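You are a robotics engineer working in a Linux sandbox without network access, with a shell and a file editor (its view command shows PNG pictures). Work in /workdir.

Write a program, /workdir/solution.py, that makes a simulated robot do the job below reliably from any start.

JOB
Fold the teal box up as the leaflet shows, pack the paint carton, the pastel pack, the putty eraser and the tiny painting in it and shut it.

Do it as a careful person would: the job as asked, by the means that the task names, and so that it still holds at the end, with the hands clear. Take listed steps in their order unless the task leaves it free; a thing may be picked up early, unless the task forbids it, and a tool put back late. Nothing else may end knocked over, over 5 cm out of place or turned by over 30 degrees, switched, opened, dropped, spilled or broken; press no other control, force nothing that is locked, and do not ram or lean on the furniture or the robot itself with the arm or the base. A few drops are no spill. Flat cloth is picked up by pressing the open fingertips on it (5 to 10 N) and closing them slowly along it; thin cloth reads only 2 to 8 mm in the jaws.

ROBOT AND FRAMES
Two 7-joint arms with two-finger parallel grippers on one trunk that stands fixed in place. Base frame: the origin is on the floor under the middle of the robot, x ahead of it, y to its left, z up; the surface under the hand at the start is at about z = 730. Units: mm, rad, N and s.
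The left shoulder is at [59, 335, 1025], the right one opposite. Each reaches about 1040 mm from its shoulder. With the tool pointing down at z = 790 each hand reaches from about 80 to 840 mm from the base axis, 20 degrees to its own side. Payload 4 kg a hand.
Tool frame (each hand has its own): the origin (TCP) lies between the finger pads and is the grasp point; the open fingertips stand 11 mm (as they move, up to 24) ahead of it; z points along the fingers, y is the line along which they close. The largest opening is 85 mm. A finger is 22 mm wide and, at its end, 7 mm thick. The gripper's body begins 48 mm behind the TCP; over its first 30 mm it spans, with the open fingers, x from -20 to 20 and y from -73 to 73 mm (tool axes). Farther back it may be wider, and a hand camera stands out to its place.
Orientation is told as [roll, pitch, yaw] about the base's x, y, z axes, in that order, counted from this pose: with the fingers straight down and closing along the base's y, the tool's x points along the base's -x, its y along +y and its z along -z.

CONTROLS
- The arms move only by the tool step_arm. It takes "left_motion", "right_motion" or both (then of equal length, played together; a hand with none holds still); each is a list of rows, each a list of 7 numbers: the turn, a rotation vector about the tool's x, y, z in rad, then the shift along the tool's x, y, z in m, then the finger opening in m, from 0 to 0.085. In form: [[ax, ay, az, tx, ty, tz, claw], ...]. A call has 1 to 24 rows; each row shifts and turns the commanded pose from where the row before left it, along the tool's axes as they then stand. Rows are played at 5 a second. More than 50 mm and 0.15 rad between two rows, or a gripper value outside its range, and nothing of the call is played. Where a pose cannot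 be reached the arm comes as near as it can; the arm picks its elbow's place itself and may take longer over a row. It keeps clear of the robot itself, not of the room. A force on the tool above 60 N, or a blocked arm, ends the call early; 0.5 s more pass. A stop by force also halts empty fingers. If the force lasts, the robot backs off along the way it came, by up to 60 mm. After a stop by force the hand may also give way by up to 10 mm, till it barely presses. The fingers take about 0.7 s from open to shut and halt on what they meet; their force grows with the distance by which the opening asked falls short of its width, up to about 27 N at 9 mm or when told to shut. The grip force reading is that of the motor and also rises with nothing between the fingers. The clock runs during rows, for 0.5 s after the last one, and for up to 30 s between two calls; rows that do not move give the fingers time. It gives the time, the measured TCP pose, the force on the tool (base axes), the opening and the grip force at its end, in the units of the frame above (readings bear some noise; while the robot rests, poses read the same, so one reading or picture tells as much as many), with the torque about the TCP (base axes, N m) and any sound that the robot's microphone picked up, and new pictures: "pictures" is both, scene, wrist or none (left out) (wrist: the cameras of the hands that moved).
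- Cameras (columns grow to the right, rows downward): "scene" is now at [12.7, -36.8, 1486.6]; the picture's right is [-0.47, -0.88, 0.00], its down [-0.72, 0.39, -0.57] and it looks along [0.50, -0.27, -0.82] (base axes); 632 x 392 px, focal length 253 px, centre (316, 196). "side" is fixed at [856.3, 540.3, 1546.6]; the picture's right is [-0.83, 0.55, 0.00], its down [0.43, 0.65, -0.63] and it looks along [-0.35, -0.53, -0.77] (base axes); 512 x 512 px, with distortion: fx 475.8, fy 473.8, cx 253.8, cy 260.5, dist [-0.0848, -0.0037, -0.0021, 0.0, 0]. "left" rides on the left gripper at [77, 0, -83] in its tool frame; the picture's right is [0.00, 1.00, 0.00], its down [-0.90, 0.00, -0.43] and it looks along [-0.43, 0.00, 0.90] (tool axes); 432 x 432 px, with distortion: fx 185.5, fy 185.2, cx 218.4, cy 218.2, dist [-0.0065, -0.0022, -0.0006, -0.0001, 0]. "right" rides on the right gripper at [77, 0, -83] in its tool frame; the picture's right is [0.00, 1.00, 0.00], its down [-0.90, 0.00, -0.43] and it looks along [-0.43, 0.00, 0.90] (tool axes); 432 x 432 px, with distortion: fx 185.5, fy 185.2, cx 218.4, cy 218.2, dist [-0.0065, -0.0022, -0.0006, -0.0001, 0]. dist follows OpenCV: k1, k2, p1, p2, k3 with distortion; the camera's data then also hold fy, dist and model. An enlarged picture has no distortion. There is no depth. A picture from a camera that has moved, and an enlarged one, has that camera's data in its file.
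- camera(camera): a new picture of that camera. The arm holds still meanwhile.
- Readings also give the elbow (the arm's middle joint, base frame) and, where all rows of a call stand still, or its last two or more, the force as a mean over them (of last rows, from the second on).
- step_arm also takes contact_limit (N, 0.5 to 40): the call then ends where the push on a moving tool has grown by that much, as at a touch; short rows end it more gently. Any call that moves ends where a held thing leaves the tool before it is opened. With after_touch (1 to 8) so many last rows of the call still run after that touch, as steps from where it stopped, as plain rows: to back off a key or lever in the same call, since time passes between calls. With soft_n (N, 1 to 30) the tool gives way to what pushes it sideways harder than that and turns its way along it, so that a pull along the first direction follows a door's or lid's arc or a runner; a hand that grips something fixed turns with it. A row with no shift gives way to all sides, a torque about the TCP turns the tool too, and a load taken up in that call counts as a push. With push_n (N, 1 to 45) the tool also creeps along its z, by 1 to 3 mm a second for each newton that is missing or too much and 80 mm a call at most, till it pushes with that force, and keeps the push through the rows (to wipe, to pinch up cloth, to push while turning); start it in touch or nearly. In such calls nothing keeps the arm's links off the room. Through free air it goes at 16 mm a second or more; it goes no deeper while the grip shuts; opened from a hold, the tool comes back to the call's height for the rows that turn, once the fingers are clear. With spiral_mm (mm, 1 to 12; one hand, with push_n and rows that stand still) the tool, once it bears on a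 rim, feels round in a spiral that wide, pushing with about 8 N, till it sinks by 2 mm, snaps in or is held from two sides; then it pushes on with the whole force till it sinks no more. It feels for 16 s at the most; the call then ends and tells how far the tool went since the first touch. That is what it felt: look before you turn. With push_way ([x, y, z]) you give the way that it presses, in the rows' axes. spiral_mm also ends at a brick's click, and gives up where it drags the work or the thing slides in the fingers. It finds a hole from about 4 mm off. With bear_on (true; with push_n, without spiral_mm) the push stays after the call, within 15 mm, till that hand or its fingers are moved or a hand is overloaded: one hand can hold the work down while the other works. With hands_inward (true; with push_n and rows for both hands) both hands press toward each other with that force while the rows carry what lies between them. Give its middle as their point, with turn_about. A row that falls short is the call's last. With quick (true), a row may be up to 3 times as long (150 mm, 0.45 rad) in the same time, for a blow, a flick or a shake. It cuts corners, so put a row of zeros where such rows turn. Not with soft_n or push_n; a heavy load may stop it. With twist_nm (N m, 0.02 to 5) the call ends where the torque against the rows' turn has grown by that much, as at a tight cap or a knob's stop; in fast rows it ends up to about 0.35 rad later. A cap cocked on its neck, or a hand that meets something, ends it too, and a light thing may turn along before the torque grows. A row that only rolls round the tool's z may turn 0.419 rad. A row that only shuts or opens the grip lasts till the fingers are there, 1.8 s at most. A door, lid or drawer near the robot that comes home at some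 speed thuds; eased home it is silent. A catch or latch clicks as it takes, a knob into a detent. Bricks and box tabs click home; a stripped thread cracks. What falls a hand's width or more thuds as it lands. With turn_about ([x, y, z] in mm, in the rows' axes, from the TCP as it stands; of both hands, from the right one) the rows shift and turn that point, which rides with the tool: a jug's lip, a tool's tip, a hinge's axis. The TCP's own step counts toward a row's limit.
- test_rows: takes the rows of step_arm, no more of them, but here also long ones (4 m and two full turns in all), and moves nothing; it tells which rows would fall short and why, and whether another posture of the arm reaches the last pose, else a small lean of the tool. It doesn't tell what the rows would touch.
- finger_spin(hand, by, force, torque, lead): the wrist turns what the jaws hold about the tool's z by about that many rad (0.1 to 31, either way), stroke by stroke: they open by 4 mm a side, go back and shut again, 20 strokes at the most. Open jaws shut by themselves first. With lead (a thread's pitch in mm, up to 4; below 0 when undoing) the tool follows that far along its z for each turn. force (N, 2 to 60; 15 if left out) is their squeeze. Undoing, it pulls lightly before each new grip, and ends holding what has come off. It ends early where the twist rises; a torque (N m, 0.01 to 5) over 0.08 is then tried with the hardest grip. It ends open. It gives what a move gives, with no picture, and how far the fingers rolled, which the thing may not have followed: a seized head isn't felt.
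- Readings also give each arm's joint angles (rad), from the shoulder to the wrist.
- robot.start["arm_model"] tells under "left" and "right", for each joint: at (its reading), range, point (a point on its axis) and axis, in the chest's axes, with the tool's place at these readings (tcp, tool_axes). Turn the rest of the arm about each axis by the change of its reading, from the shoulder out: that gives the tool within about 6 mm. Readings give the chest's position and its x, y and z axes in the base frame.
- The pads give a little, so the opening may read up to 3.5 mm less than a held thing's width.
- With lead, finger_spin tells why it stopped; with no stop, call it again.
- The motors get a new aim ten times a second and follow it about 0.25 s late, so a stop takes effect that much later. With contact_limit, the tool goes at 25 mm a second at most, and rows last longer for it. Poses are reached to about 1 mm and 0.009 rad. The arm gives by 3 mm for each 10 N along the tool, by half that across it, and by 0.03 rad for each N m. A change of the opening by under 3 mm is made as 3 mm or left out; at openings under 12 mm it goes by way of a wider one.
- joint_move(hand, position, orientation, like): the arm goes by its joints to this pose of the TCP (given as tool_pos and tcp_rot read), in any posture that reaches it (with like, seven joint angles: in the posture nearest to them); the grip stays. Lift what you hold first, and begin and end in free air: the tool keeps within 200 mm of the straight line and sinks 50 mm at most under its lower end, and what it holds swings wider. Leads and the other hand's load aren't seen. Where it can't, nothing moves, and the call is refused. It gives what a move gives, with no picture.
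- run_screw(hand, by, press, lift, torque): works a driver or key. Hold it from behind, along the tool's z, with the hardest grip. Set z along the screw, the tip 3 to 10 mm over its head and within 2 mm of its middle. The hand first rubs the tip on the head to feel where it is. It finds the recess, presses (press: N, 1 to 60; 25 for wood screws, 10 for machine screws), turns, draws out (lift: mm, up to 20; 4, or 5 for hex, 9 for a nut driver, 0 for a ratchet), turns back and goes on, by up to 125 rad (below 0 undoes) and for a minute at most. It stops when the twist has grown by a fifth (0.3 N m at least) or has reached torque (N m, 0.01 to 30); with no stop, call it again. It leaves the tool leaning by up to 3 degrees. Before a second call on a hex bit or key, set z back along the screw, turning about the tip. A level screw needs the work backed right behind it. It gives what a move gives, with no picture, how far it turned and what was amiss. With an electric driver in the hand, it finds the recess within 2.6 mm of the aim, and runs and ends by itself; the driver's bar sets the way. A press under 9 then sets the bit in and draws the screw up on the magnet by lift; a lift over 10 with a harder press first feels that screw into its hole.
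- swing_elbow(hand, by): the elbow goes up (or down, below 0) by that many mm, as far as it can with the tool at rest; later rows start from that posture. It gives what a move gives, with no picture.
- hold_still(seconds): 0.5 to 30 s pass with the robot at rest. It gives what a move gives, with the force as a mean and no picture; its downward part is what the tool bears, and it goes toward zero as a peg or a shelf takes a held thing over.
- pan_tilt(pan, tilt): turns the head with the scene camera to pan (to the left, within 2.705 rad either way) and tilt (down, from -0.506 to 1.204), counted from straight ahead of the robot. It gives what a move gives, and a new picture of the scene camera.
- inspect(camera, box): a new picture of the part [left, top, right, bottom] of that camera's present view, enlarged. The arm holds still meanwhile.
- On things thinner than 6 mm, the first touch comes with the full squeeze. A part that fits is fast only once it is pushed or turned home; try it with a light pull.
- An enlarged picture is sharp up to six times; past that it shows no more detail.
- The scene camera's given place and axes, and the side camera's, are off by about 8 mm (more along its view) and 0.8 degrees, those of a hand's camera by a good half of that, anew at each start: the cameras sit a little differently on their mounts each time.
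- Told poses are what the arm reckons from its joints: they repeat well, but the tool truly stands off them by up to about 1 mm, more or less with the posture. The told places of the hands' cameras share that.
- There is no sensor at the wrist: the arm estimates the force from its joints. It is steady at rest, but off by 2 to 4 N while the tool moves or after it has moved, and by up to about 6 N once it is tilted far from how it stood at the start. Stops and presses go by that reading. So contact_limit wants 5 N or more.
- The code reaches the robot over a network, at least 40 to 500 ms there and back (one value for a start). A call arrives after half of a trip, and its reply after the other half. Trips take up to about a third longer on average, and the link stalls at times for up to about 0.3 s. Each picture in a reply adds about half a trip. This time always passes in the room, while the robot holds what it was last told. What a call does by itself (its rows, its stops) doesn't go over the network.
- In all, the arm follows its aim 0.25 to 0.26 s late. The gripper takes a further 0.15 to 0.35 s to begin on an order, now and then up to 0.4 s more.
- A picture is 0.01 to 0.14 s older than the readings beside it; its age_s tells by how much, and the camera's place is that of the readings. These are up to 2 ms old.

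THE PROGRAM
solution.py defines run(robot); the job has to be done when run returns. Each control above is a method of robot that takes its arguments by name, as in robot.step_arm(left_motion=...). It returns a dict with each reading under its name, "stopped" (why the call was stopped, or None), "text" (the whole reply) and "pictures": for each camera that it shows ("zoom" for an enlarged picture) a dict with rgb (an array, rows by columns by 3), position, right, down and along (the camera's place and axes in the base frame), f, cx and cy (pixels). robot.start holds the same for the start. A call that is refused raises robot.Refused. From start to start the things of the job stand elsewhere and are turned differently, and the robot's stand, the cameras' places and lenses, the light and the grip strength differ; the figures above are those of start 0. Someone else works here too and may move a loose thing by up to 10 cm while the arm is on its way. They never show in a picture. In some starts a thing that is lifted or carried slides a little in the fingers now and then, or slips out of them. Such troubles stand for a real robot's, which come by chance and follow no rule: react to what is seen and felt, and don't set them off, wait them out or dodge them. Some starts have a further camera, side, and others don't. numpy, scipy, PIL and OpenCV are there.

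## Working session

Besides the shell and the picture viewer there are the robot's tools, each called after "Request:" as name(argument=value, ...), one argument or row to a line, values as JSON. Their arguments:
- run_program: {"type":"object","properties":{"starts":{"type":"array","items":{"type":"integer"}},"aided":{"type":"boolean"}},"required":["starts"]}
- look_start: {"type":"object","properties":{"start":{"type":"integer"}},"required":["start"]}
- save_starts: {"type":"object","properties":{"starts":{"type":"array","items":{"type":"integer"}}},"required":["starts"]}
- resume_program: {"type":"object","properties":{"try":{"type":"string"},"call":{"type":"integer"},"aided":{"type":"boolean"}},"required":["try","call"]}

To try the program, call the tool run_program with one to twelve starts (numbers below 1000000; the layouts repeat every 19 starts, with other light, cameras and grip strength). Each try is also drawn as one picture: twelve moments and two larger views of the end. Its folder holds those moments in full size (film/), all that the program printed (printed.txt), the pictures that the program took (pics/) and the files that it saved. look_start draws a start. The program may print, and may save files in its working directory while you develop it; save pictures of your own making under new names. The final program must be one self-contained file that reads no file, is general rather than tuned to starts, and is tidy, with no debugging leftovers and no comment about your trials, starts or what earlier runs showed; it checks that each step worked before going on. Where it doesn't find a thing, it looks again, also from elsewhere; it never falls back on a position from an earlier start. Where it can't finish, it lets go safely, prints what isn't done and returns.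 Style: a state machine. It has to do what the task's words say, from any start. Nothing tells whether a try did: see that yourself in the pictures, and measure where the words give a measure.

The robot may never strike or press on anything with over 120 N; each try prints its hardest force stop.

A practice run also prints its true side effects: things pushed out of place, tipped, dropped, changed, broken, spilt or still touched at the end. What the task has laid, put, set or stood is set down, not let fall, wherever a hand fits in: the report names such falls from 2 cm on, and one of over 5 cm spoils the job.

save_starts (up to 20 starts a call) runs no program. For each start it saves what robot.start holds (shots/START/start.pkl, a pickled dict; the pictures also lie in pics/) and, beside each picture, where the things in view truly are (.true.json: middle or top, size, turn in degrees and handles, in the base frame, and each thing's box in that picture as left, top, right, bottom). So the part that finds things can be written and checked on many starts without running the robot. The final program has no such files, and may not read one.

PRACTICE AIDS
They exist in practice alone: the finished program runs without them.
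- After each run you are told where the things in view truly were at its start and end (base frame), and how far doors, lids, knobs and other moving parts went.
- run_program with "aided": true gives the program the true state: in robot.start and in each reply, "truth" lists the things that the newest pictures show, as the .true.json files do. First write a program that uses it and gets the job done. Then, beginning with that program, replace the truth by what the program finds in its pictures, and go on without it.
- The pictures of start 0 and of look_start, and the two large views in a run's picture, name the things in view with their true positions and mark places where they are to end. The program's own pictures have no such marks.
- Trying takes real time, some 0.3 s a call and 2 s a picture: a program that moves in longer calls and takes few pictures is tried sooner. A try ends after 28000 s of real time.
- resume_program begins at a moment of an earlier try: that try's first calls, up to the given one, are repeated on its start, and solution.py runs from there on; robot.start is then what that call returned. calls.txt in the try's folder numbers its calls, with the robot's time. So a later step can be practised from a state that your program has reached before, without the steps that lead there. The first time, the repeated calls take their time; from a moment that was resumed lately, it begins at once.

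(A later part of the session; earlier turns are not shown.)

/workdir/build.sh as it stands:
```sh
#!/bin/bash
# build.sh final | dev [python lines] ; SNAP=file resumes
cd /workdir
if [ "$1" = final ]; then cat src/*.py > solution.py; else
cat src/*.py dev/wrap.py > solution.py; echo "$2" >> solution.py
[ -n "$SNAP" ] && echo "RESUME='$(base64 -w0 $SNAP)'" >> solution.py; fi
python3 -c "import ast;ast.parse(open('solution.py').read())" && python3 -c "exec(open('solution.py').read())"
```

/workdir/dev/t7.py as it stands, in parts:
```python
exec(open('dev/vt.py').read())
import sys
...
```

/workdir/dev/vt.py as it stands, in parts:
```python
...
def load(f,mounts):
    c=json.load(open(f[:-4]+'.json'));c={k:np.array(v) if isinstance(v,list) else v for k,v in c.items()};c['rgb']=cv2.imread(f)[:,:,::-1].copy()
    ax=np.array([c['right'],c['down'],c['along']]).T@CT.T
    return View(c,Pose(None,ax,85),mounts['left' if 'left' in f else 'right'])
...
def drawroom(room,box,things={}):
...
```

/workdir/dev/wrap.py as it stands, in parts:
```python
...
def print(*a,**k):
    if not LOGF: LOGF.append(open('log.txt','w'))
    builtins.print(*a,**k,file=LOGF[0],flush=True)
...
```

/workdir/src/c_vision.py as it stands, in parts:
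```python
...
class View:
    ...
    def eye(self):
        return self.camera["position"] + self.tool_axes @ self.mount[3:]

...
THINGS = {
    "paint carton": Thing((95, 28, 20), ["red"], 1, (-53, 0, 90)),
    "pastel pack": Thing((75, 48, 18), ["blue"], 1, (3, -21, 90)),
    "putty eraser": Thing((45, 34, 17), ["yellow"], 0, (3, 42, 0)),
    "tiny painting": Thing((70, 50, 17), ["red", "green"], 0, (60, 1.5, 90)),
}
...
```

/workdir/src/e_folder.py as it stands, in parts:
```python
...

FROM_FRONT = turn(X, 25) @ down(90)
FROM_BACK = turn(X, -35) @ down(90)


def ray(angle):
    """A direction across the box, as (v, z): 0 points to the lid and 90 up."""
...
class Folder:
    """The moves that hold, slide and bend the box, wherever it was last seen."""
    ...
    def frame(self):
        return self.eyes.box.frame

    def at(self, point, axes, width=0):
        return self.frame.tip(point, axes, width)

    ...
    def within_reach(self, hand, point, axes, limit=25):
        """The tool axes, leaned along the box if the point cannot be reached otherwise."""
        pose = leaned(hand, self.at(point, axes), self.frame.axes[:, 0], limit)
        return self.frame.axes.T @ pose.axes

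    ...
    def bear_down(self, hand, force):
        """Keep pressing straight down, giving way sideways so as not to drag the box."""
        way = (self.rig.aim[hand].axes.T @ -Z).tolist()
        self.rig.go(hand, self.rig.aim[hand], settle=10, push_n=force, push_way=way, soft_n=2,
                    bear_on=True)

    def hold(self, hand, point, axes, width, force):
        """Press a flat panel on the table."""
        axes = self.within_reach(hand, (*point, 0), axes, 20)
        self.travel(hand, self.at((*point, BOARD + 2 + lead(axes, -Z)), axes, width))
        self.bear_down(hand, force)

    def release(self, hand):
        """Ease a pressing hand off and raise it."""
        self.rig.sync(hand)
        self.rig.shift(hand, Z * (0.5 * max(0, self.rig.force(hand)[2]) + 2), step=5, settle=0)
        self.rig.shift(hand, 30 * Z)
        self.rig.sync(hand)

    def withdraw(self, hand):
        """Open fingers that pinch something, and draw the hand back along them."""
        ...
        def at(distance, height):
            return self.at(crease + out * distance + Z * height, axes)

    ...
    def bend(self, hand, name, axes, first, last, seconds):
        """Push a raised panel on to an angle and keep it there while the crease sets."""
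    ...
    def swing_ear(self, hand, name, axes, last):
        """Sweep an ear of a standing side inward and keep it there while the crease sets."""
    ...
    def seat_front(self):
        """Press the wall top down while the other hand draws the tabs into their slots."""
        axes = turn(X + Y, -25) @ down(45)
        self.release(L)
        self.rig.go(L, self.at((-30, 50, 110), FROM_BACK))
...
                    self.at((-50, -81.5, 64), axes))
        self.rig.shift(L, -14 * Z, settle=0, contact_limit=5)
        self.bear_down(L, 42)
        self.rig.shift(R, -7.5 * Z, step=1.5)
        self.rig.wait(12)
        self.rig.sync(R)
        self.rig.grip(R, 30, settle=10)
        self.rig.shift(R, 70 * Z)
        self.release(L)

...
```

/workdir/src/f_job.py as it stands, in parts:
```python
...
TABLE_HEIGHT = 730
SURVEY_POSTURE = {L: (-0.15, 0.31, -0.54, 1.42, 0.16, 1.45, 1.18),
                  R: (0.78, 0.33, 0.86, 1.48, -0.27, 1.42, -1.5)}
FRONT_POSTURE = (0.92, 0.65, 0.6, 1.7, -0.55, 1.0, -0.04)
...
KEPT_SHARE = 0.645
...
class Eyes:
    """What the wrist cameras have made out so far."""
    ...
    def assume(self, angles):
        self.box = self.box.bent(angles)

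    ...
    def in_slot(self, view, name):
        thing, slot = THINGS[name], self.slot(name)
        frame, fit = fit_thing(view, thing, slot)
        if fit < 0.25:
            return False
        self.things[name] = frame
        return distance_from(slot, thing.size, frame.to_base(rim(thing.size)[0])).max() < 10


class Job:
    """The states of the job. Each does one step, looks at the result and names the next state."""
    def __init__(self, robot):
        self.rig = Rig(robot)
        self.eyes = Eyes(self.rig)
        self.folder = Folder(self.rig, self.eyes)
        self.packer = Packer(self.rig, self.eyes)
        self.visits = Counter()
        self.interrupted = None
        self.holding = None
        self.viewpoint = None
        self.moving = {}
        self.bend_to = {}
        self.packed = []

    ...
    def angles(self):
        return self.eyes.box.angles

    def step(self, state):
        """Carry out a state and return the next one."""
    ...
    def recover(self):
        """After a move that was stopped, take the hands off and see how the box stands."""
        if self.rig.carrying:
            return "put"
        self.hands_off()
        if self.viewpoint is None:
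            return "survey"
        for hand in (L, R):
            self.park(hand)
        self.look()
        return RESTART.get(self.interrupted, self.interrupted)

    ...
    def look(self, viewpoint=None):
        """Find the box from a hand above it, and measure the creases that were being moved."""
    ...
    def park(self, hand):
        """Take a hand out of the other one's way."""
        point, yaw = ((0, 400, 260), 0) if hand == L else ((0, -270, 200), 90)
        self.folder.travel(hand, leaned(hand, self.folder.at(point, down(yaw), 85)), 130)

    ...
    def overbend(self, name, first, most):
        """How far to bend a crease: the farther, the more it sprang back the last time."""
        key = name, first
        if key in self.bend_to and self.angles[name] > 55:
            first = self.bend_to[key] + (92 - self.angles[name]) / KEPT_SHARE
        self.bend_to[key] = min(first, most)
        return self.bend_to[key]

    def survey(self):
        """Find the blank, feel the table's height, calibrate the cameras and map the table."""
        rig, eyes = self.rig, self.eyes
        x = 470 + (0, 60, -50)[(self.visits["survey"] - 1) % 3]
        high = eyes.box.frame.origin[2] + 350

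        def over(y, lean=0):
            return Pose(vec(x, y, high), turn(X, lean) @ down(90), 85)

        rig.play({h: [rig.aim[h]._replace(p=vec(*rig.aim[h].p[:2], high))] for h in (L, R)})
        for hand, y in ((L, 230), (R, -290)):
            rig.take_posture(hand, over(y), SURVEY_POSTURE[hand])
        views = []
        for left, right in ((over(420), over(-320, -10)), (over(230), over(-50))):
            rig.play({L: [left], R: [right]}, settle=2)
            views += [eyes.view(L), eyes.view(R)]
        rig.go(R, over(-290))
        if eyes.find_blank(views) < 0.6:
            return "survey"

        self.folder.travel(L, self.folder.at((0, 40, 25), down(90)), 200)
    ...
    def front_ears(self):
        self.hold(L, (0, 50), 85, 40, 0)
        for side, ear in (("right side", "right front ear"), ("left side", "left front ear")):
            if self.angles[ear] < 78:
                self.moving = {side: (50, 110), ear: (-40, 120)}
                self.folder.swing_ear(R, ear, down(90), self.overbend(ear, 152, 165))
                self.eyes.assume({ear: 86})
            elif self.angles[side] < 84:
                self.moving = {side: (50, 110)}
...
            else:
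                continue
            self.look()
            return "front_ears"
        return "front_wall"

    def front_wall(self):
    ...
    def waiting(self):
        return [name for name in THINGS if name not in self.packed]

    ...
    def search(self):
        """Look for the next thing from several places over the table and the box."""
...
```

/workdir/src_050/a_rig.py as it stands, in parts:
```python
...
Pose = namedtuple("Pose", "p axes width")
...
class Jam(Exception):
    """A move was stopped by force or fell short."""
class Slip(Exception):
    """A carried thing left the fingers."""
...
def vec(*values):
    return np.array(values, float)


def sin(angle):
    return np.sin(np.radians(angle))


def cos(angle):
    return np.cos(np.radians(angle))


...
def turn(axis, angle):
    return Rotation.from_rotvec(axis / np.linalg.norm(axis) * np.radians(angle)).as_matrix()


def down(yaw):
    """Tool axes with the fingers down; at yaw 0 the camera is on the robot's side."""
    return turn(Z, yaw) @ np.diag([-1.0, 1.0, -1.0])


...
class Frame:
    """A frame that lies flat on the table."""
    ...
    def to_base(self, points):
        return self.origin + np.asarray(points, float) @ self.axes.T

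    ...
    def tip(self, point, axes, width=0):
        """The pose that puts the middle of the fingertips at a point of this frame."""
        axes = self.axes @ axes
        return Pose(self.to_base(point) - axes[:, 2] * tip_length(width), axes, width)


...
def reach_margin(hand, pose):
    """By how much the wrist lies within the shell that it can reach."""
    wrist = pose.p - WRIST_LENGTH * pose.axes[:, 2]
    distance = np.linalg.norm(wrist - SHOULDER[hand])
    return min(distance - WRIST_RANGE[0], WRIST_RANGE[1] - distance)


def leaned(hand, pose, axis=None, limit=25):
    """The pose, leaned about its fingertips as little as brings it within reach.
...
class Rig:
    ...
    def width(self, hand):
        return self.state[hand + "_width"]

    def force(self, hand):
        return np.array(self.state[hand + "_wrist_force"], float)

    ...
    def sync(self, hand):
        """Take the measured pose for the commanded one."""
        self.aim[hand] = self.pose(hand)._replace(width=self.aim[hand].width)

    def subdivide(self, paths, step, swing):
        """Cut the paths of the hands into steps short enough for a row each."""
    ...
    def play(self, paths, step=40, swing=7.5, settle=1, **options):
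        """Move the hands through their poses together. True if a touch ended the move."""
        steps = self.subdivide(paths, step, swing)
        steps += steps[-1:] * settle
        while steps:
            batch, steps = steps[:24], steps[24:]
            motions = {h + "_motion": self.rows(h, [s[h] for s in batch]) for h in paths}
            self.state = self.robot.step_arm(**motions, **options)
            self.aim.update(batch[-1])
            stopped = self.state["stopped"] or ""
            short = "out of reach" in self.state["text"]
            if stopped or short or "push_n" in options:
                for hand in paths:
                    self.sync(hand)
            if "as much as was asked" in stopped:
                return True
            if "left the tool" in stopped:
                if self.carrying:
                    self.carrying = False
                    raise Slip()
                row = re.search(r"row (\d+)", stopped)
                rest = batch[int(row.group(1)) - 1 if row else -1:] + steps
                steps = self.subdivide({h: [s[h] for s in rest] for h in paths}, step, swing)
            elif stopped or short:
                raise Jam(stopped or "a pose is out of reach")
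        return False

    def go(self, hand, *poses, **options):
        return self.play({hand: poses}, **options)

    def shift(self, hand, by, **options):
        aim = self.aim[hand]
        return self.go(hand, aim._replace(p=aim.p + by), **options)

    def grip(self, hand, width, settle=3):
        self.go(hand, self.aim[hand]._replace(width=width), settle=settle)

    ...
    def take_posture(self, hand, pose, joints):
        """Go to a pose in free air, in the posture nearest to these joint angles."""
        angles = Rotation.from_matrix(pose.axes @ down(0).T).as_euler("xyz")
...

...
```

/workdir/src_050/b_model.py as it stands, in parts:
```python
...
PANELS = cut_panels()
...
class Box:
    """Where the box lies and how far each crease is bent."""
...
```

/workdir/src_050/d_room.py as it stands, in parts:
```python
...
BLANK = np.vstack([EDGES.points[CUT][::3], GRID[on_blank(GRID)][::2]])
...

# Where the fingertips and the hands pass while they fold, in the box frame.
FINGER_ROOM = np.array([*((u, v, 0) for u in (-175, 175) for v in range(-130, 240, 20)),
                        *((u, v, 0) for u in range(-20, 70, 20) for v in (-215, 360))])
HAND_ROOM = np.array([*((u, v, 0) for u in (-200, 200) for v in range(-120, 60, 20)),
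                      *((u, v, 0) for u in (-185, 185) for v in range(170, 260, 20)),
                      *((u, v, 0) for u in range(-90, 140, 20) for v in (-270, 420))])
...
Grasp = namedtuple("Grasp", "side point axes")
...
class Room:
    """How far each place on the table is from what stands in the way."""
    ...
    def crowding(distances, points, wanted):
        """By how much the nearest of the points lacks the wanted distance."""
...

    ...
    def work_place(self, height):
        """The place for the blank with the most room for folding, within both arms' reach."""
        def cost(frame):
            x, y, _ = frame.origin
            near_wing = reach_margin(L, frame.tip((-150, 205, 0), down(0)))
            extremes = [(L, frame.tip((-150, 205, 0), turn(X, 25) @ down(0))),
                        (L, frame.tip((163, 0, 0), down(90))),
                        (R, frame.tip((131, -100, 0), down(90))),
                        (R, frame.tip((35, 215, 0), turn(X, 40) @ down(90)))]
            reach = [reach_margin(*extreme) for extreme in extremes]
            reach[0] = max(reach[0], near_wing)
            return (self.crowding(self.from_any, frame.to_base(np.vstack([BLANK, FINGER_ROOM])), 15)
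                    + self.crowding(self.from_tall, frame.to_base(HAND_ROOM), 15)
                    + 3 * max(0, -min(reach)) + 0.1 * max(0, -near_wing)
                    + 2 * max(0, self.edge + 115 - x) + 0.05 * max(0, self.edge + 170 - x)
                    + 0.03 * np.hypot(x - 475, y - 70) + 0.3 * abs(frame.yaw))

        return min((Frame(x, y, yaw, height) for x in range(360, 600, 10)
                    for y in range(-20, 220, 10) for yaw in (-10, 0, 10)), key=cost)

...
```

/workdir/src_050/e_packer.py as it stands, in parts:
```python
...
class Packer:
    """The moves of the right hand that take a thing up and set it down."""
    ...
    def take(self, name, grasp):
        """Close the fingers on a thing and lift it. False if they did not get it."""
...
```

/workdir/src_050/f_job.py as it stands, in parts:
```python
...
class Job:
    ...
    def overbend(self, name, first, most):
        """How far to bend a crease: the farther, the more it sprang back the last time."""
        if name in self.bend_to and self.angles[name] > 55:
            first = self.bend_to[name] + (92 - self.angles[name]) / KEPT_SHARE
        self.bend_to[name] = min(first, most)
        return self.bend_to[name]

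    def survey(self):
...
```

Request:
resume_program(
  try="054_start39",
  call=234,
  aided=true,
)

```text
start 39: the program ran to its end; ended at 689 s after 35 calls; force stops 0; side effects: none; picture: runs/055_start39/film.png
truly, at the start (base frame, mm): teal box middle [501.0, 121.0, 731.0], turned 147.0 degrees; paint carton middle [511.0, -327.0, 740.0], turned 153.0 degrees; teal box inside top [500.0, 120.0, 733.0], turned 147.0 degrees; pastel pack middle [509.0, -236.0, 739.0], turned -37.0 degrees; putty eraser middle [564.0, -136.0, 738.0], turned 138.0 degrees; tiny painting middle [748.0, -311.0, 738.0], turned -100.0 degrees; teal box front wall middle [559.0, 210.0, 731.0], turned to -0.0 degrees (shut 90.0, open 0.0); teal box wall top middle [573.0, 233.0, 731.0], turned to -0.0 degrees (shut 90.0, open 0.0); teal box inner wall middle [588.0, 256.0, 731.0], turned to -0.0 degrees (shut 90.0, open 0.0); teal box right side middle [396.0, 189.0, 731.0], turned to 0.0 degrees (shut 90.0, open 0.0); teal box left side middle [607.0, 53.0, 731.0], turned to 0.0 degrees (shut 90.0, open 0.0); teal box left lid wing middle [485.0, -117.0, 731.0], turned to 0.0 degrees (shut 90.0, open 0.0); teal box right front ear middle [454.0, 280.0, 731.0], turned to -0.0 degrees (shut 90.0, open 0.0); teal box back wall middle [444.0, 32.0, 731.0], turned to -0.0 degrees (shut 90.0, open 0.0); teal box left front ear middle [665.0, 144.0, 731.0], turned to -0.0 degrees (shut 90.0, open 0.0); teal box lid flap middle [338.0, -133.0, 731.0], turned to 0.0 degrees (shut 90.0, open 0.0)
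truly, at the end (base frame, mm): teal box middle [454.0, 109.0, 732.0], turned -1.0 degrees; paint carton middle [511.0, -327.0, 740.0], turned 153.0 degrees; teal box inside top [454.0, 111.0, 733.0], turned -1.0 degrees; pastel pack middle [509.0, -236.0, 739.0], turned -37.0 degrees; putty eraser middle [564.0, -136.0, 738.0], turned 138.0 degrees; tiny painting middle [748.0, -311.0, 738.0], turned -100.0 degrees; teal box lid middle [459.0, 315.0, 731.0], turned to 0.0 degrees (shut 90.0, open 0.0); teal box left lid wing middle [343.0, 321.0, 732.0], turned to 0.6 degrees (shut 90.0, open 0.0); teal box back wall middle [456.0, 215.0, 732.0], turned to -0.0 degrees (shut 90.0, open 0.0); teal box left back ear middle [381.0, 190.0, 756.0], turned to 87.3 degrees (shut 90.0, open 0.0); teal box lid flap middle [461.0, 411.0, 732.0], turned to 0.2 degrees (shut 90.0, open 0.0); teal box right back ear middle [531.0, 187.0, 756.0], turned to 86.4 degrees (shut 90.0, open 0.0); teal box right lid wing middle [574.0, 316.0, 732.0], turned to 0.4 degrees (shut 90.0, open 0.0); teal box left side middle [352.0, 112.0, 756.0], turned to 89.2 degrees (shut 90.0, open 0.0); teal box right side middle [556.0, 107.0, 756.0], turned to 89.2 degrees (shut 90.0, open 0.0); teal box left front ear middle [379.0, 33.0, 756.0], turned to 89.6 degrees (shut 90.0, open 0.0)
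truly, parts that move: teal box front wall turns from 90 (shut) to 0 (open) degrees: -0 at the start, -0.2 to 90.6 on the way, 89.4 at the end; teal box wall top turns from 90 (shut) to 0 (open) degrees: -0 at the start, -0 to 90 on the way, 89.6 at the end; teal box inner wall turns from 90 (shut) to 0 (open) degrees: -0 at the start, -0 to 124.8 on the way, 89.6 at the end; teal box right side turns from 90 (shut) to 0 (open) degrees: 0 at the start, -0.2 to 142.4 on the way, 89.2 at the end; teal box left side turns from 90 (shut) to 0 (open) degrees: 0 at the start, -0.2 to 147 on the way, 89.2 at the end; teal box left lid wing turns from 90 (shut) to 0 (open) degrees: 0 at the start, 0 to 0.6 on the way, 0.6 at the end; teal box right front ear turns from 90 (shut) to 0 (open) degrees: -0 at the start, -17.7 to 143.5 on the way, 89.6 at the end; teal box back wall turns from 90 (shut) to 0 (open) degrees: -0 at the start, -1.2 to 0.4 on the way, -0 at the end
before [-52.5 204.7   9.1] [ 2.4 -1.4  0.6] None [1.31, 1.15, 0.75, 1.22, -1.28, 0.9, -1.82] 108
{'soft_n': 2} [-51.2 207.2   8.5] [ 1.4 -0.9  2. ] stopped in row 11 (right hand): the arm was blocked; the commanded pose is now the measured one [1.29, 1.14, 0.72, 1.21, -1.27, 0.9, -1.8] 106
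before [-55.5 204.5   8.5] [ 2.2 -1.8  0.5] None [1.31, 1.14, 0.73, 1.23, -1.26, 0.89, -1.81] 109
{'soft_n': 2} [-53.3 206.    7.5] [ 0.8 -4.3 41.5] None [1.29, 1.15, 0.72, 1.19, -1.25, 0.91, -1.82] 104
before [-55.3 204.7   8.7] [ 2.9 -0.6  0.5] None [1.3, 1.13, 0.71, 1.23, -1.25, 0.88, -1.81] 109
{'soft_n': 4} [-54.  206.2   7.9] [ 1.3 -5.6 40.2] None [1.28, 1.13, 0.68, 1.24, -1.27, 0.86, -1.76] 113
before [-54.6 204.7   9.4] [ 1.6 -1.9 -0.2] None [1.29, 1.13, 0.69, 1.22, -1.23, 0.87, -1.81] 109
{'soft_n': 4} [-52.7 207.    7.6] [ 0.2 -4.3 41.2] None [1.27, 1.14, 0.67, 1.2, -1.22, 0.88, -1.82] 104
before [-54.7 205.7  10.4] [ 0.2 -1.5 -1. ] None [1.27, 1.12, 0.65, 1.22, -1.19, 0.84, -1.83] 109
{} [-52.7 207.9   7.6] [ -5.8 -16.9  42.5] None [1.25, 1.12, 0.62, 1.21, -1.2, 0.84, -1.8] 108
before [-55.3 205.6  10.2] [ 1.4 -1.3  0.3] None [1.26, 1.11, 0.62, 1.22, -1.18, 0.84, -1.84] 109
{} [-53.1 207.6   7.5] [ -6.  -16.7  43.1] None [1.24, 1.12, 0.6, 1.2, -1.18, 0.84, -1.82] 107
END done #269 t689 FW=89 WT=90 IW=90 RS=89 LS=89 LWg=0 RFE=90 BW=0 LFE=90 FL=0 LID=0 LBE=88 RBE=86 RWg=0 | survey1 place3 sides5 front_ears5 front_wall4 back_ears3 wings1 | stops 1
```

```bash
cd /workdir; python3 - <<'EOF'
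def sub(f,a,b):
    s=open(f).read(); assert s.count(a)==1,(f,a,s.count(a)); open(f,'w').write(s.replace(a,b))
sub('src/e_folder.py','''        way = (self.rig.aim[hand].axes.T @ -Z).tolist()
        self.rig.go(hand, self.rig.aim[hand], settle=10, push_n=force, push_way=way, soft_n=2,
                    bear_on=True)
''','''        way = (self.rig.aim[hand].axes.T @ -Z).tolist()
        for drag in (3, 6, 10):
            with suppress(Jam):
                self.rig.go(hand, self.rig.aim[hand], settle=10, push_n=force, push_way=way,
                            soft_n=drag, bear_on=True)
                return
        raise Jam("the hand cannot bear down")
''')
EOF
cat > dev/dry.py <<'EOF'
import sys,os,pickle,time
exec(''.join(open('/workdir/src/'+f).read() for f in sorted(os.listdir('/workdir/src'))))
np.set_printoptions(precision=2,suppress=True,linewidth=200)
st=pickle.load(open('/workdir/shots/0/start.pkl','rb'));AM=st['arm_model'];CH=np.array(st['chest position'])
M={h:{k:np.array(v,float) for k,v in AM[h].items() if k in('point','axis','at','range','tcp','tool_axes')} for h in (L,R)}
for m in M.values():
    m['axis']/=np.linalg.norm(m['axis'],axis=1,keepdims=True)
    m['K']=np.array([np.cross(np.eye(3),a) for a in m['axis']]);m['K2']=m['K']@m['K']
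    u,_,v=np.linalg.svd(m['tool_axes'].T);m['T']=u@v
I3=np.eye(3)
def fk(h,q):
    m=M[h];d=q-m['at'];r=I3+np.sin(d)[:,None,None]*m['K']+(1-np.cos(d))[:,None,None]*m['K2']
    Rm=I3;t=np.zeros(3);P=np.empty((7,3));A=np.empty((7,3))
    for i in range(7):
        p=m['point'][i];P[i]=Rm@p+t;A[i]=Rm@m['axis'][i];t=P[i]-Rm@r[i]@p;Rm=Rm@r[i]
    return Rm@m['tcp']+t+CH,Rm@m['T'],P+CH,A
def ik(h,q,p,Q,n=25):
    rg=M[h]['range'];q=np.array(q,float)
    for i in range(n):
        p0,Q0,P,A=fk(h,q);E=Q@Q0.T
        w=0.5*np.array([E[2,1]-E[1,2],E[0,2]-E[2,0],E[1,0]-E[0,1]]) if np.trace(E)>2.5 else Rotation.from_matrix(E).as_rotvec()
        e=np.concatenate([(p-p0)/1000,w*.3]);err=np.sqrt(e@e)*1000
        if err<0.5:break
        D=p0-P;J=np.vstack([np.array([A[:,1]*D[:,2]-A[:,2]*D[:,1],A[:,2]*D[:,0]-A[:,0]*D[:,2],A[:,0]*D[:,1]-A[:,1]*D[:,0]])/1000,A.T*.3])
        d=J.T@np.linalg.solve(J@J.T+1e-5*np.eye(6),e)
        stuck=((q<=rg[:,0])&(d<0))|((q>=rg[:,1])&(d>0))
        if stuck.any(): J[:,stuck]=0;d=J.T@np.linalg.solve(J@J.T+1e-4*np.eye(6),e)
        q=np.clip(q+d*min(1,.2/max(abs(d).max(),1e-9)),rg[:,0],rg[:,1])
    return q,err,P
def segd(a,b,c,d):
    t=np.linspace(0,1,9)[:,None];return np.linalg.norm((a+t*(b-a))[:,None]-(c+t*(d-c))[None],axis=2).min()
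class Fake:
    class Refused(Exception):pass
    def __init__(s):
        s.q={h:np.array(SURVEY_POSTURE[h]) for h in(L,R)};s.c={};s.w={L:85,R:85};s.bad={};s.P={};s.near={};s.elbow=0
        for h,y in((L,300),(R,-290)):
            s.c[h]=(vec(470,y,1000),down(90));s.q[h],_,s.P[h]=ik(h,s.q[h],*s.c[h],100)
        s.start=s.state()
    def state(s):
        d=dict(stopped=None,text='',time=0)
        for h in(L,R):
            d[h+'_tool_pos']=s.c[h][0];d[h+'_tcp_rot']=Rotation.from_matrix(s.c[h][1]@down(0).T).as_euler('xyz')
            d[h+'_width']=s.w[h]+(3 if s.tag()in('pinch','raise_front') else 10 if s.tag()=='take' else 0);d[h+'_wrist_force']=np.zeros(3)
        return d
    def tag(s,full=False):
        f=sys._getframe();names=[]
        while f:
            n=f.f_code.co_name;o=f.f_locals.get('self')
            if isinstance(o,(Folder,Packer,Job)) and n not in('step','follow','fold_flat'): names.append(n+(':'+''.join(w[0] for w in f.f_locals['name'].split()) if full and n in('lift','bend','swing_ear') else ''))
            f=f.f_back
        return '<'.join(names) if full else next((n for n in names if n!='travel'),'')
    def step_arm(s,**k):
        rows={h:k[h+'_motion'] for h in(L,R) if h+'_motion' in k}
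        for i in range(len(next(iter(rows.values())))):
            for h in rows:
                r=np.array(rows[h][i]);s.w[h]=r[6]*1000
                if not r[:6].any(): continue
                p,Q=s.c[h];s.c[h]=(p+Q@r[3:6]*1000,Q@Rotation.from_rotvec(r[:3]).as_matrix())
                s.q[h],e,s.P[h]=ik(h,s.q[h],*s.c[h]);rg=M[h]['range']
                if e>2:
                    t=h[0].upper()+' '+s.tag(True)+' j'+''.join(str(j+1) for j in range(7) if min(s.q[h][j]-rg[j,0],rg[j,1]-s.q[h][j])<1e-3);s.bad[t]=max(s.bad.get(t,0),e)
                s.elbow=min(s.elbow,s.P[R][3][1])
        return s.state()
    def hold_still(s,**k):return s.state()
    def joint_move(s,hand,position,orientation,like):
        s.c[hand]=(np.array(position),Rotation.from_euler('xyz',orientation).as_matrix()@down(0));s.q[hand],e,s.P[hand]=ik(hand,like,*s.c[hand],100)
        if e>2: s.bad['joint_move']=e
        return s.state()
def measure(s,v,name,lo,hi):
    a=s.box.angles;x=a[name]
    if 'ear' in name: x=-10 if hi<=0 else 86
    elif 'side' in name: x=(34 if x<20 else 86) if lo==0 else (84 if x<80 else 77)
    elif 'wing' in name: x=34 if x<20 else 93
    elif name=='front wall': x=40 if hi<70 else 89
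    elif name=='inner wall': x=40
    elif name=='flap': x=45
    elif name=='back wall': x=42
    elif name=='lid': x=x
    s.assume({name:x})
Eyes.view=lambda s,h:None;Eyes.track=lambda s,*a,**k:True;Eyes.measure=measure;Eyes.in_slot=lambda s,*a:True;Packer.check_grip=lambda s:None
if hasattr(Folder,'pinched'): Folder.pinched=lambda s:True
def pick(s):
    n=s.waiting()[0];s.eyes.things[n]=Frame(500,-300,20,730);t=THINGS[n];g=Grasp(t.grip_side,np.zeros(3),down(90-90*t.grip_side+180*t.grip_side))
    s.packer.take(n,g);return 'put'
Job.pick=pick
def dry(x,y,yaw):
    r=Fake();j=Job(r);j.eyes.box=Box(Frame(x,y,yaw,730));state='sides'
    while state!='done': state=j.step(state)
    return r
def line(a):
    r=dry(*a);return f'{a} el{r.elbow:.0f} '+'; '.join(f'{k} {v:.0f}' for k,v in r.bad.items())
if __name__=='__main__':
    from multiprocessing import Pool
    with Pool(2) as p:
        for l in p.imap(line,eval(sys.argv[1])): print(l[:int(sys.argv[2]) if len(sys.argv)>2 else 400],flush=True)
EOF
time OMP_NUM_THREADS=1 python3 dev/dry.py "[(470,70,0),(520,190,0),(430,150,-10),(450,90,-10),(480,210,0)]" 600
```

```text
(470, 70, 0) el-235 
(520, 190, 0) el-230 R travel<bend:rs<front_ears j4 47; R bend:rs<front_ears j4 44; R travel<look<front_ears j4 22; L travel<push_back<back_wall j67 2; R leave<set_down<put j4 8; R put j4 6; R set_down<put j4 5; L travel<push_back<shut j67 2
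(430, 150, -10) el-230 L seat_front<front_wall j4 4; L travel<push_back<back_wall j67 3; L travel<push_back<shut j67 3
(450, 90, -10) el-230 
(480, 210, 0) el-229 R travel<bend:rs<front_ears j4 36; R bend:rs<front_ears j4 32; R travel<look<front_ears j4 8; L travel<push_back<back_wall j67 4; L travel<push_back<shut j67 4
real	0m2.644s
user	0m3.953s
sys	0m0.092s
```

```bash
cd /workdir; cat > dev/t8.py <<'EOF'
exec(open('dev/vt.py').read())
import zlib,sys
def snap(f):
    d=pickle.loads(zlib.decompress(open(f,'rb').read()));r=Room.__new__(Room);vars(r).update({k:(v.astype(float) if isinstance(v,np.ndarray) else v) for k,v in d['room'].items()})
    return r,Box(Frame(*d['frame']))
seen={}
for run in sorted(glob.glob('runs/0[5-9]*')+glob.glob('runs/1*')):
    fs=sorted(glob.glob(run+'/snap_*_place.bin'))
    if fs: seen[int(run.split('start')[1])%19]=fs[0]
ims=[]
for k in sorted(seen):
    if len(sys.argv)>1 and k not in eval(sys.argv[1]): continue
    print(k,end=' ');im=drawroom(*snap(seen[k])).copy();cv2.putText(im,str(k),(5,20),0,.7,(255,255,255),2);ims.append(im)
while len(ims)%3: ims.append(ims[0]*0)
cv2.imwrite('pics/t8.png',np.vstack([np.hstack(ims[i:i+3]) for i in range(0,len(ims),3)]))
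EOF
python3 dev/t8.py | grep -v "   hold"
```

```text
1 edge 300.0 start [501. 123.] 147 goal [470. 110.] 0 crowd 0 0 (0.3s)
2 edge 250.0 start [420.  -7.] 25 goal [410. -20.] 0 crowd 0 0 (0.3s)
3 edge 250.0 start [451.   8.] 24 goal [460.  70.] 0 crowd 0 0 (0.3s)
4 edge 300.0 start [599.  22.] 12 goal [500. 130.] 0 crowd 0 0 (0.3s)
5 edge 395.0 start [590. -10.] -4 goal [560.  70.] 0 crowd 0 0 (0.3s)
6 edge 200.0 start [396. 131.] 325 goal [420. 170.] -10 crowd 0 0 (0.3s)
11 edge 200.0 start [397.  15.] -2 goal [370.  30.] 0 crowd 0 0 (0.3s)
12 edge 300.0 start [488.  55.] 37 goal [470.  70.] 0 crowd 0 0 (0.3s)
```

```bash
cd /workdir; time OMP_NUM_THREADS=1 python3 dev/dry.py "[(x,y,0) for x in (350,390,430,480,530,570,600) for y in (-40,40,120,200)]" 420 | sed 's/<front_ears//g;s/<back_ears//g;s/<wings//g;s/travel</t</g'
```

```text
(350, -40, 0) el-343 L swing_ear:rbe j1 31; L t<swing_ear:lbe j1 78; L swing_ear:lbe j1 75; L t<look j1 23; L t<lift:lw j1 40; L lift:lw j14 41; L lift:lw j1 37; L t<look j1 20; L t<bend:lw j1 40; L bend:lw j1 37; L raise_back<back_wall j1 53; L tuck_flap<shut j1 2
(350, 40, 0) el-278 L seat_front<front_wall j4 4; L t<swing_ear:lbe j1 30; L swing_ear:lbe j1 23; L t<lift:lw j1 44; L lift:lw j1 45; L t<look j1 36; L t<bend:lw j1 45; L bend:lw j1 41
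(350, 120, 0) el-237 L seat_front<front_wall j4 35; L t<lift:lw j4 24; L lift:lw j4 25; L t<look j4 12; L t<bend:lw j4 24; L bend:lw j4 21
(350, 200, 0) el-232 L seat_front<front_wall j4 62; L release<seat_front<front_wall j4 32; L t<park<front_wall j4 3; L t<swing_ear:lbe j4 4; L swing_ear:lbe j4 4
(390, -40, 0) el-288 
(390, 40, 0) el-251 
(390, 120, 0) el-232 L seat_front<front_wall j4 19; L t<lift:lw j4 3; L lift:lw j4 4; L t<bend:lw j4 3
(390, 200, 0) el-229 L seat_front<front_wall j4 41; L release<seat_front<front_wall j4 10
(430, -40, 0) el-290 
(430, 40, 0) el-250 
(430, 120, 0) el-226 L seat_front<front_wall j4 4
(430, 200, 0) el-225 R t<bend:rs j4 6; R bend:rs j4 3; L seat_front<front_wall j4 18
(480, -40, 0) el-290 
(480, 40, 0) el-249 
(480, 120, 0) el-224 
(480, 200, 0) el-228 R t<bend:rs j4 31; R bend:rs j4 28; R t<look j4 6
(530, -40, 0) el-291 
(530, 40, 0) el-248 
(530, 120, 0) el-225 R t<bend:rs j4 22; R bend:rs j4 19
(530, 200, 0) el-232 R t<swing_ear:rfe j4 11; R swing_ear:rfe j4 4; R t<bend:rs j4 57; R bend:rs j4 53; R t<look j4 29; R raise_front<front_wall j4 5; R raise_front<front_wall j46 8; L t<push_back<back_wall j67 11; L push_back<back_wall j67 4; L leave_back<back_wall j67 5; R put j4 16; R set_down<put j4 15; R leave<set_down<put j4 18; L travel
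(570, -40, 0) el-292 
(570, 40, 0) el-249 R t<bend:rs j4 16; R bend:rs j4 12
(570, 120, 0) el-227 R t<swing_ear:rfe j4 5; R t<bend:rs j4 45; R bend:rs j4 41; R t<look j4 12
(570, 200, 0) el-219 R t<swing_ear:rfe j4 33; R swing_ear:rfe j4 26; R t<bend:rs j4 78; R bend:rs j4 75; R t<look j4 50; R raise_front<front_wall j4 27; R t<look<front_wall j4 6; R t<hold<hold j4 5; R release<let_go<hold<flap j4 5; L t<push_back<back_wall j67 24; L push_back<back_wall j67 18; L leave_back<back_wall j67 18; L tr
(600, -40, 0) el-293 L t<lift:rs<sides j4 2; L lift:rs<sides j4 5; L t<look<sides j4 3; L t<bend:rs<sides j4 5; R t<bend:rs j4 10; R bend:rs j4 6
(600, 40, 0) el-250 R t<bend:rs j4 34; R bend:rs j4 30; R t<look j4 6
(600, 120, 0) el-230 R t<swing_ear:rfe j4 23; R swing_ear:rfe j4 16; R t<bend:rs j4 62; R bend:rs j4 59; R t<look j4 32; R put j4 16; R set_down<put j4 15; R leave<set_down<put j4 18
(600, 200, 0) el-218 R t<swing_ear:rfe j4 51; R swing_ear:rfe j4 44; R t<look j4 64; R t<bend:rs j4 94; R bend:rs j4 91; R raise_front<front_wall j4 41; R t<look<front_wall j4 22; R roll_front<front_wall j4 6; R seat_front<front_wall j4 9; R t<hold<hold j4 22; R release<let_go<hold<flap j4 22; R t<park<let_go<hold<flap j4 2; R 
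real	0m11.209s
user	0m21.082s
sys	0m0.047s
```

```bash
cd /workdir; python3 - <<'EOF'
def sub(f,a,b):
    s=open(f).read(); assert s.count(a)==1,(f,a,s.count(a)); open(f,'w').write(s.replace(a,b))
sub('src/e_folder.py','''        self.rig.go(L, self.at((-100, 0, 110), axes), self.at((-60, -81.5, 85), axes),
                    self.at((-50, -81.5, 64), axes))''','''        self.rig.go(L, self.at((-35, -25, 110), axes), self.at((-45, -81.5, 85), axes),
                    self.at((-45, -81.5, 64), axes))''')
sub('src/f_job.py','''            if self.angles[ear] < 78:
                self.moving = {side: (50, 110), ear: (-40, 120)}
                self.folder.swing_ear(R, ear, down(90), self.overbend(ear, 152, 165))
                self.eyes.assume({ear: 86})
            elif self.angles[side] < 84:
                self.moving = {side: (50, 110)}
                self.folder.bend(R, side, down(90), 55, self.overbend(side, 95, 112), 5)
            else:
                continue
            self.look()
            return "front_ears"
        return "front_wall"
''','''            if self.angles[ear] > 78 and self.angles[side] > 79:
                continue
            axes = self.folder.within_reach(R, 1.5 * PANELS[side].hinge + 40 * Z, down(90))
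            if self.angles[ear] <= 78:
                self.moving = {side: (50, 110), ear: (-40, 120)}
                self.folder.swing_ear(R, ear, down(90), self.overbend(ear, 152, 165))
                self.eyes.assume({ear: 86})
                self.look()
            # The swing of the ear forces its side outward.
            if self.angles[side] < 84:
                self.moving = {side: (50, 110)}
                self.folder.bend(R, side, axes, 55, 95, 5)
                self.look()
            return "front_ears"
        return "front_wall"
''')
sub('src/f_job.py','''        key = name, first
        if key in self.bend_to and self.angles[name] > 55:
            first = self.bend_to[key] + (92 - self.angles[name]) / KEPT_SHARE
        self.bend_to[key] = min(first, most)
        return self.bend_to[key]
''','''        if name in self.bend_to and self.angles[name] > 55:
            first = self.bend_to[name] + (92 - self.angles[name]) / KEPT_SHARE
        self.bend_to[name] = min(first, most)
        return self.bend_to[name]
''')
EOF
OMP_NUM_THREADS=1 python3 dev/dry.py "[(x,y,0) for x in (370,390,430,480,530,570,600) for y in (-20,40,100,150,200)]" 330 | sed 's/<front_ears//g;s/<back_ears//g;s/<wings//g;s/travel</t</g'
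```

```text
(370, -20, 0) el-290 
(370, 40, 0) el-262 
(370, 100, 0) el-235 L t<lift:lw j4 4; L lift:lw j4 4; L t<bend:lw j4 4
(370, 150, 0) el-233 L seat_front<front_wall j4 3; L t<lift:lw j4 4; L lift:lw j4 4; L t<bend:lw j4 4
(370, 200, 0) el-231 L seat_front<front_wall j4 19; L release<seat_front<front_wall j4 18
(390, -20, 0) el-277 
(390, 40, 0) el-251 
(390, 100, 0) el-232 
(390, 150, 0) el-230 
(390, 200, 0) el-229 L seat_front<front_wall j4 4; L seat_front<front_wall j47 20; L release<seat_front<front_wall j47 8
(430, -20, 0) el-279 
(430, 40, 0) el-250 
(430, 100, 0) el-228 
(430, 150, 0) el-226 
(430, 200, 0) el-225 
(480, -20, 0) el-279 
(480, 40, 0) el-249 
(480, 100, 0) el-224 
(480, 150, 0) el-225 
(480, 200, 0) el-228 
(530, -20, 0) el-280 
(530, 40, 0) el-248 
(530, 100, 0) el-224 
(530, 150, 0) el-227 
(530, 200, 0) el-232 R t<swing_ear:rfe j4 11; R swing_ear:rfe j4 4; R raise_front<front_wall j4 5; R raise_front<front_wall j46 8; L t<push_back<back_wall j67 11; L push_back<back_wall j67 4; L leave_back<back_wall j67 5; R put j4 16; R set_down<put j4 15; R leave<set_down<put j4 18; L t<push
(570, -20, 0) el-281 
(570, 40, 0) el-249 
(570, 100, 0) el-226 
(570, 150, 0) el-230 R t<swing_ear:rfe j4 15; R swing_ear:rfe j4 8; R t<bend:rs j4 4; R put j4 13; R set_down<put j4 12; R leave<set_down<put j4 15
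(570, 200, 0) el-219 R t<swing_ear:rfe j4 33; R swing_ear:rfe j4 26; R t<bend:rs j4 21; R bend:rs j4 17; R raise_front<front_wall j4 27; R t<look<front_wall j4 6; R t<hold<hold j4 5; R release<let_go<hold<flap j4 5; L t<push_back<back_wall j67 24; L push_
(600, -20, 0) el-282 
(600, 40, 0) el-250 
(600, 100, 0) el-228 R t<swing_ear:rfe j4 17; R swing_ear:rfe j4 10; R t<bend:rs j4 8; R bend:rs j4 5; R put j4 8; R set_down<put j4 7; R leave<set_down<put j4 10
(600, 150, 0) el-233 R t<swing_ear:rfe j4 33; R swing_ear:rfe j4 26; R t<bend:rs j4 23; R bend:rs j4 19; R raise_front<front_wall j4 16; L t<push_back<back_wall j67 9; L push_back<back_wall j67 3; L leave_back<back_wall j67 3; R put j4 29; R set_down<put j4 28; R leave<s
(600, 200, 0) el-218 R t<swing_ear:rfe j4 51; R swing_ear:rfe j4 44; R t<look j4 7; R t<bend:rs j4 39; R bend:rs j4 36; R raise_front<front_wall j4 41; R t<look<front_wall j4 22; R roll_front<front_wall j4 6; R seat_front<front_wall j4 9; R t<hold<ho
```

```bash
cd /workdir; python3 - <<'EOF'
def sub(f,a,b):
    s=open(f).read(); assert s.count(a)==1,(f,a,s.count(a)); open(f,'w').write(s.replace(a,b))
s=open('src/a_rig.py').read()
a=s.index('            stopped = self.state["stopped"] or ""');b=s.index('        return False\n\n    def go(')
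s=s[:a]+'''            stopped = self.state["stopped"] or ""
            short = re.search(r"out of reach.*?row (\\d+).*?short by ([\\d.]+)", self.state["text"])
            if stopped or short or "push_n" in options:
                for hand in paths:
                    self.sync(hand)
            if "as much as was asked" in stopped:
                return True
            if "left the tool" in stopped:
                if self.carrying:
                    self.carrying = False
                    raise Slip()
                row = re.search(r"row (\\d+)", stopped)
                rest = batch[int(row[1]) - 1 if row else -1:]
            elif stopped or (short and float(short[2]) > 10):
                raise Jam(stopped or "a pose is out of reach")
            elif short:
                rest = batch[int(short[1]):]
            else:
                continue
            steps = self.subdivide({h: [s[h] for s in rest + steps] for h in paths}, step, swing)
'''+s[b:]
open('src/a_rig.py','w').write(s)
s=open('src/d_room.py').read()
a=s.index('            near_wing = reach_margin');b=s.index('        return min((Frame(x, y, yaw, height)')
s=s[:a]+'''            near_wing = frame.tip((-150, 205, 0), down(0))
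            extremes = [(L, leaned(L, near_wing, frame.axes[:, 0])),
                        (L, frame.tip((163, 0, 0), down(90))),
                        (L, frame.tip((-35, -25, 110), FROM_CORNER)),
                        (R, frame.tip((131, -100, 0), down(90))),
                        (R, frame.tip((35, 215, 0), turn(X, 40) @ down(90)))]
            return (self.crowding(self.from_any, frame.to_base(np.vstack([BLANK, FINGER_ROOM])), 15)
                    + self.crowding(self.from_tall, frame.to_base(HAND_ROOM), 15)
                    + 3 * max(0, -min(reach_margin(*extreme) for extreme in extremes))
                    + 0.1 * max(0, -reach_margin(L, near_wing))
                    + 2 * max(0, self.edge + 115 - x) + 0.05 * max(0, self.edge + 170 - x)
                    + 0.03 * np.hypot(x - 475, y - 70) + 0.3 * abs(frame.yaw))

'''+s[b:]
s=s.replace('for x in range(360, 600, 10)\n                    for y in range(-20, 220, 10)','for x in range(370, 600, 10)\n                    for y in range(-20, 200, 10)')
s=s.replace('''# Where the fingertips and the hands pass''','''# How a hand leans while it presses the box down.
FROM_FRONT = turn(X, 25) @ down(90)
FROM_BACK = turn(X, -35) @ down(90)
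FROM_CORNER = turn(X + Y, -25) @ down(45)

# Where the fingertips and the hands pass''')
open('src/d_room.py','w').write(s)
sub('src/e_folder.py','''FROM_FRONT = turn(X, 25) @ down(90)
FROM_BACK = turn(X, -35) @ down(90)


def ray''','def ray')
sub('src/e_folder.py','''        axes = turn(X + Y, -25) @ down(45)
        self.release(L)''','        self.release(L)')
sub('src/e_folder.py','''        self.rig.go(L, self.at((-35, -25, 110), axes), self.at((-45, -81.5, 85), axes),
                    self.at((-45, -81.5, 64), axes))''','''        self.rig.go(L, *(self.at(point, FROM_CORNER)
                         for point in ((-35, -25, 110), (-45, -81.5, 85), (-45, -81.5, 64))))''')
sub('src/f_job.py','''        for hand in (L, R):
            self.park(hand)
        self.look()
''','''        self.go_home()
        self.look()
''')
sub('src/f_job.py','''        self.holding = None
        for hand in order:
            with suppress(Jam, self.rig.robot.Refused):
                self.folder.withdraw(hand)
''','''        holder, self.holding = self.holding and self.holding[0], None
        for hand in order:
            with suppress(Jam, self.rig.robot.Refused):
                if hand == holder:
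                    self.folder.release(hand)
                self.folder.withdraw(hand)

    def go_home(self):
        """Bring both arms into their plain postures, high over the table."""
        rig, high = self.rig, self.eyes.box.frame.origin[2] + 350
        for hand in (L, R):
            with suppress(Jam):
                rig.shift(hand, (high - rig.aim[hand].p[2]) * Z)
            rig.grip(hand, 85, settle=0)
        for hand, y in ((R, -290), (L, 300)):
            rig.take_posture(hand, Pose(vec(470, y, high), down(90), 85), HOME_POSTURE[hand])
''')
sub('src/f_job.py','''        rig.play({h: [rig.aim[h]._replace(p=vec(*rig.aim[h].p[:2], high))] for h in (L, R)})
        for hand, y in ((L, 230), (R, -290)):
            rig.take_posture(hand, over(y), SURVEY_POSTURE[hand])
''','''        self.go_home()
''')
s=open('src/f_job.py').read().replace('''SURVEY_POSTURE = {L: (-0.15, 0.31, -0.54, 1.42, 0.16, 1.45, 1.18),
                  R:''','''HOME_POSTURE = {L: (-0.15, 0.31, -0.54, 1.42, 0.16, 1.45, 1.18),
                R:''');open('src/f_job.py','w').write(s)
EOF
sed -i 's/SURVEY_POSTURE/HOME_POSTURE/' dev/dry.py; grep -n "order = " -B3 -A8 src/f_job.py; python3 dev/t8.py | grep -v "   hold"
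```

```text
144-            with suppress(Jam, Slip, self.rig.robot.Refused):
145-                self.rig.shift(R, -120 * Z, step=5, contact_limit=6)
146-            self.rig.carrying = False
147:        order = (R, L) if self.holding and self.holding[0] == L else (L, R)
148-        holder, self.holding = self.holding and self.holding[0], None
149-        for hand in order:
150-            with suppress(Jam, self.rig.robot.Refused):
151-                if hand == holder:
152-                    self.folder.release(hand)
153-                self.folder.withdraw(hand)
154-
155-    def go_home(self):
1 edge 300.0 start [501. 123.] 147 goal [470. 110.] 0 crowd 0 0 (0.6s)
2 edge 250.0 start [420.  -7.] 25 goal [410. -20.] 0 crowd 0 0 (0.6s)
3 edge 250.0 start [451.   8.] 24 goal [460.  70.] 0 crowd 0 0 (0.6s)
4 edge 300.0 start [599.  22.] 12 goal [500. 130.] 0 crowd 0 0 (0.7s)
5 edge 395.0 start [590. -10.] -4 goal [560.  70.] 0 crowd 0 0 (0.7s)
6 edge 200.0 start [396. 131.] 325 goal [420. 150.] -10 crowd 0 0 (0.7s)
11 edge 200.0 start [397.  15.] -2 goal [370.  30.] 0 crowd 0 0 (0.6s)
12 edge 300.0 start [488.  55.] 37 goal [470.  70.] 0 crowd 0 0 (0.6s)
```

```bash
cd /workdir; python3 - <<'EOF'
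def sub(f,a,b):
    s=open(f).read(); assert s.count(a)==1,(f,a,s.count(a)); open(f,'w').write(s.replace(a,b))
sub('src/f_job.py','''        holder, self.holding = self.holding and self.holding[0], None
        for hand in order:
            with suppress(Jam, self.rig.robot.Refused):
                if hand == holder:
                    self.folder.release(hand)
                self.folder.withdraw(hand)
''','''        self.holding = None
        for hand in order:
            with suppress(Jam, self.rig.robot.Refused):
                self.folder.withdraw(hand)
''')
sub('src/e_folder.py','''    def release(self, hand):
        """Ease a pressing hand off and raise it."""
        self.rig.sync(hand)
        self.rig.shift(hand, Z * (0.5 * max(0, self.rig.force(hand)[2]) + 2), step=5, settle=0)
        self.rig.shift(hand, 30 * Z)
''','''    def ease_off(self, hand):
        self.rig.sync(hand)
        self.rig.shift(hand, Z * (0.5 * max(0, self.rig.force(hand)[2]) + 2), step=5, settle=0)

    def release(self, hand):
        """Ease a pressing hand off and raise it."""
        self.ease_off(hand)
        self.rig.shift(hand, 30 * Z)
''')
sub('src/e_folder.py','''        rig.sync(hand)
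        if rig.width(hand) > rig.aim[hand].width + 1.5:
            rig.grip(hand, min(85, rig.width(hand) + 15))
        back = -rig.aim[hand].axes[:, 2]
        rig.shift(hand, 20 * back, step=4, settle=0)
''','''        self.ease_off(hand)
        if rig.width(hand) > rig.aim[hand].width + 1.5:
            rig.grip(hand, min(85, rig.width(hand) + 15))
        back = -rig.aim[hand].axes[:, 2]
        rig.shift(hand, 20 * back, step=4, settle=0)
''')
EOF
ls runs/054_start44 | grep "snap_01[89]"; SNAP=runs/054_start44/snap_0191_recover.bin ./build.sh dev "STOP_AT='wings'"
```

```text
snap_0191_recover.bin
```

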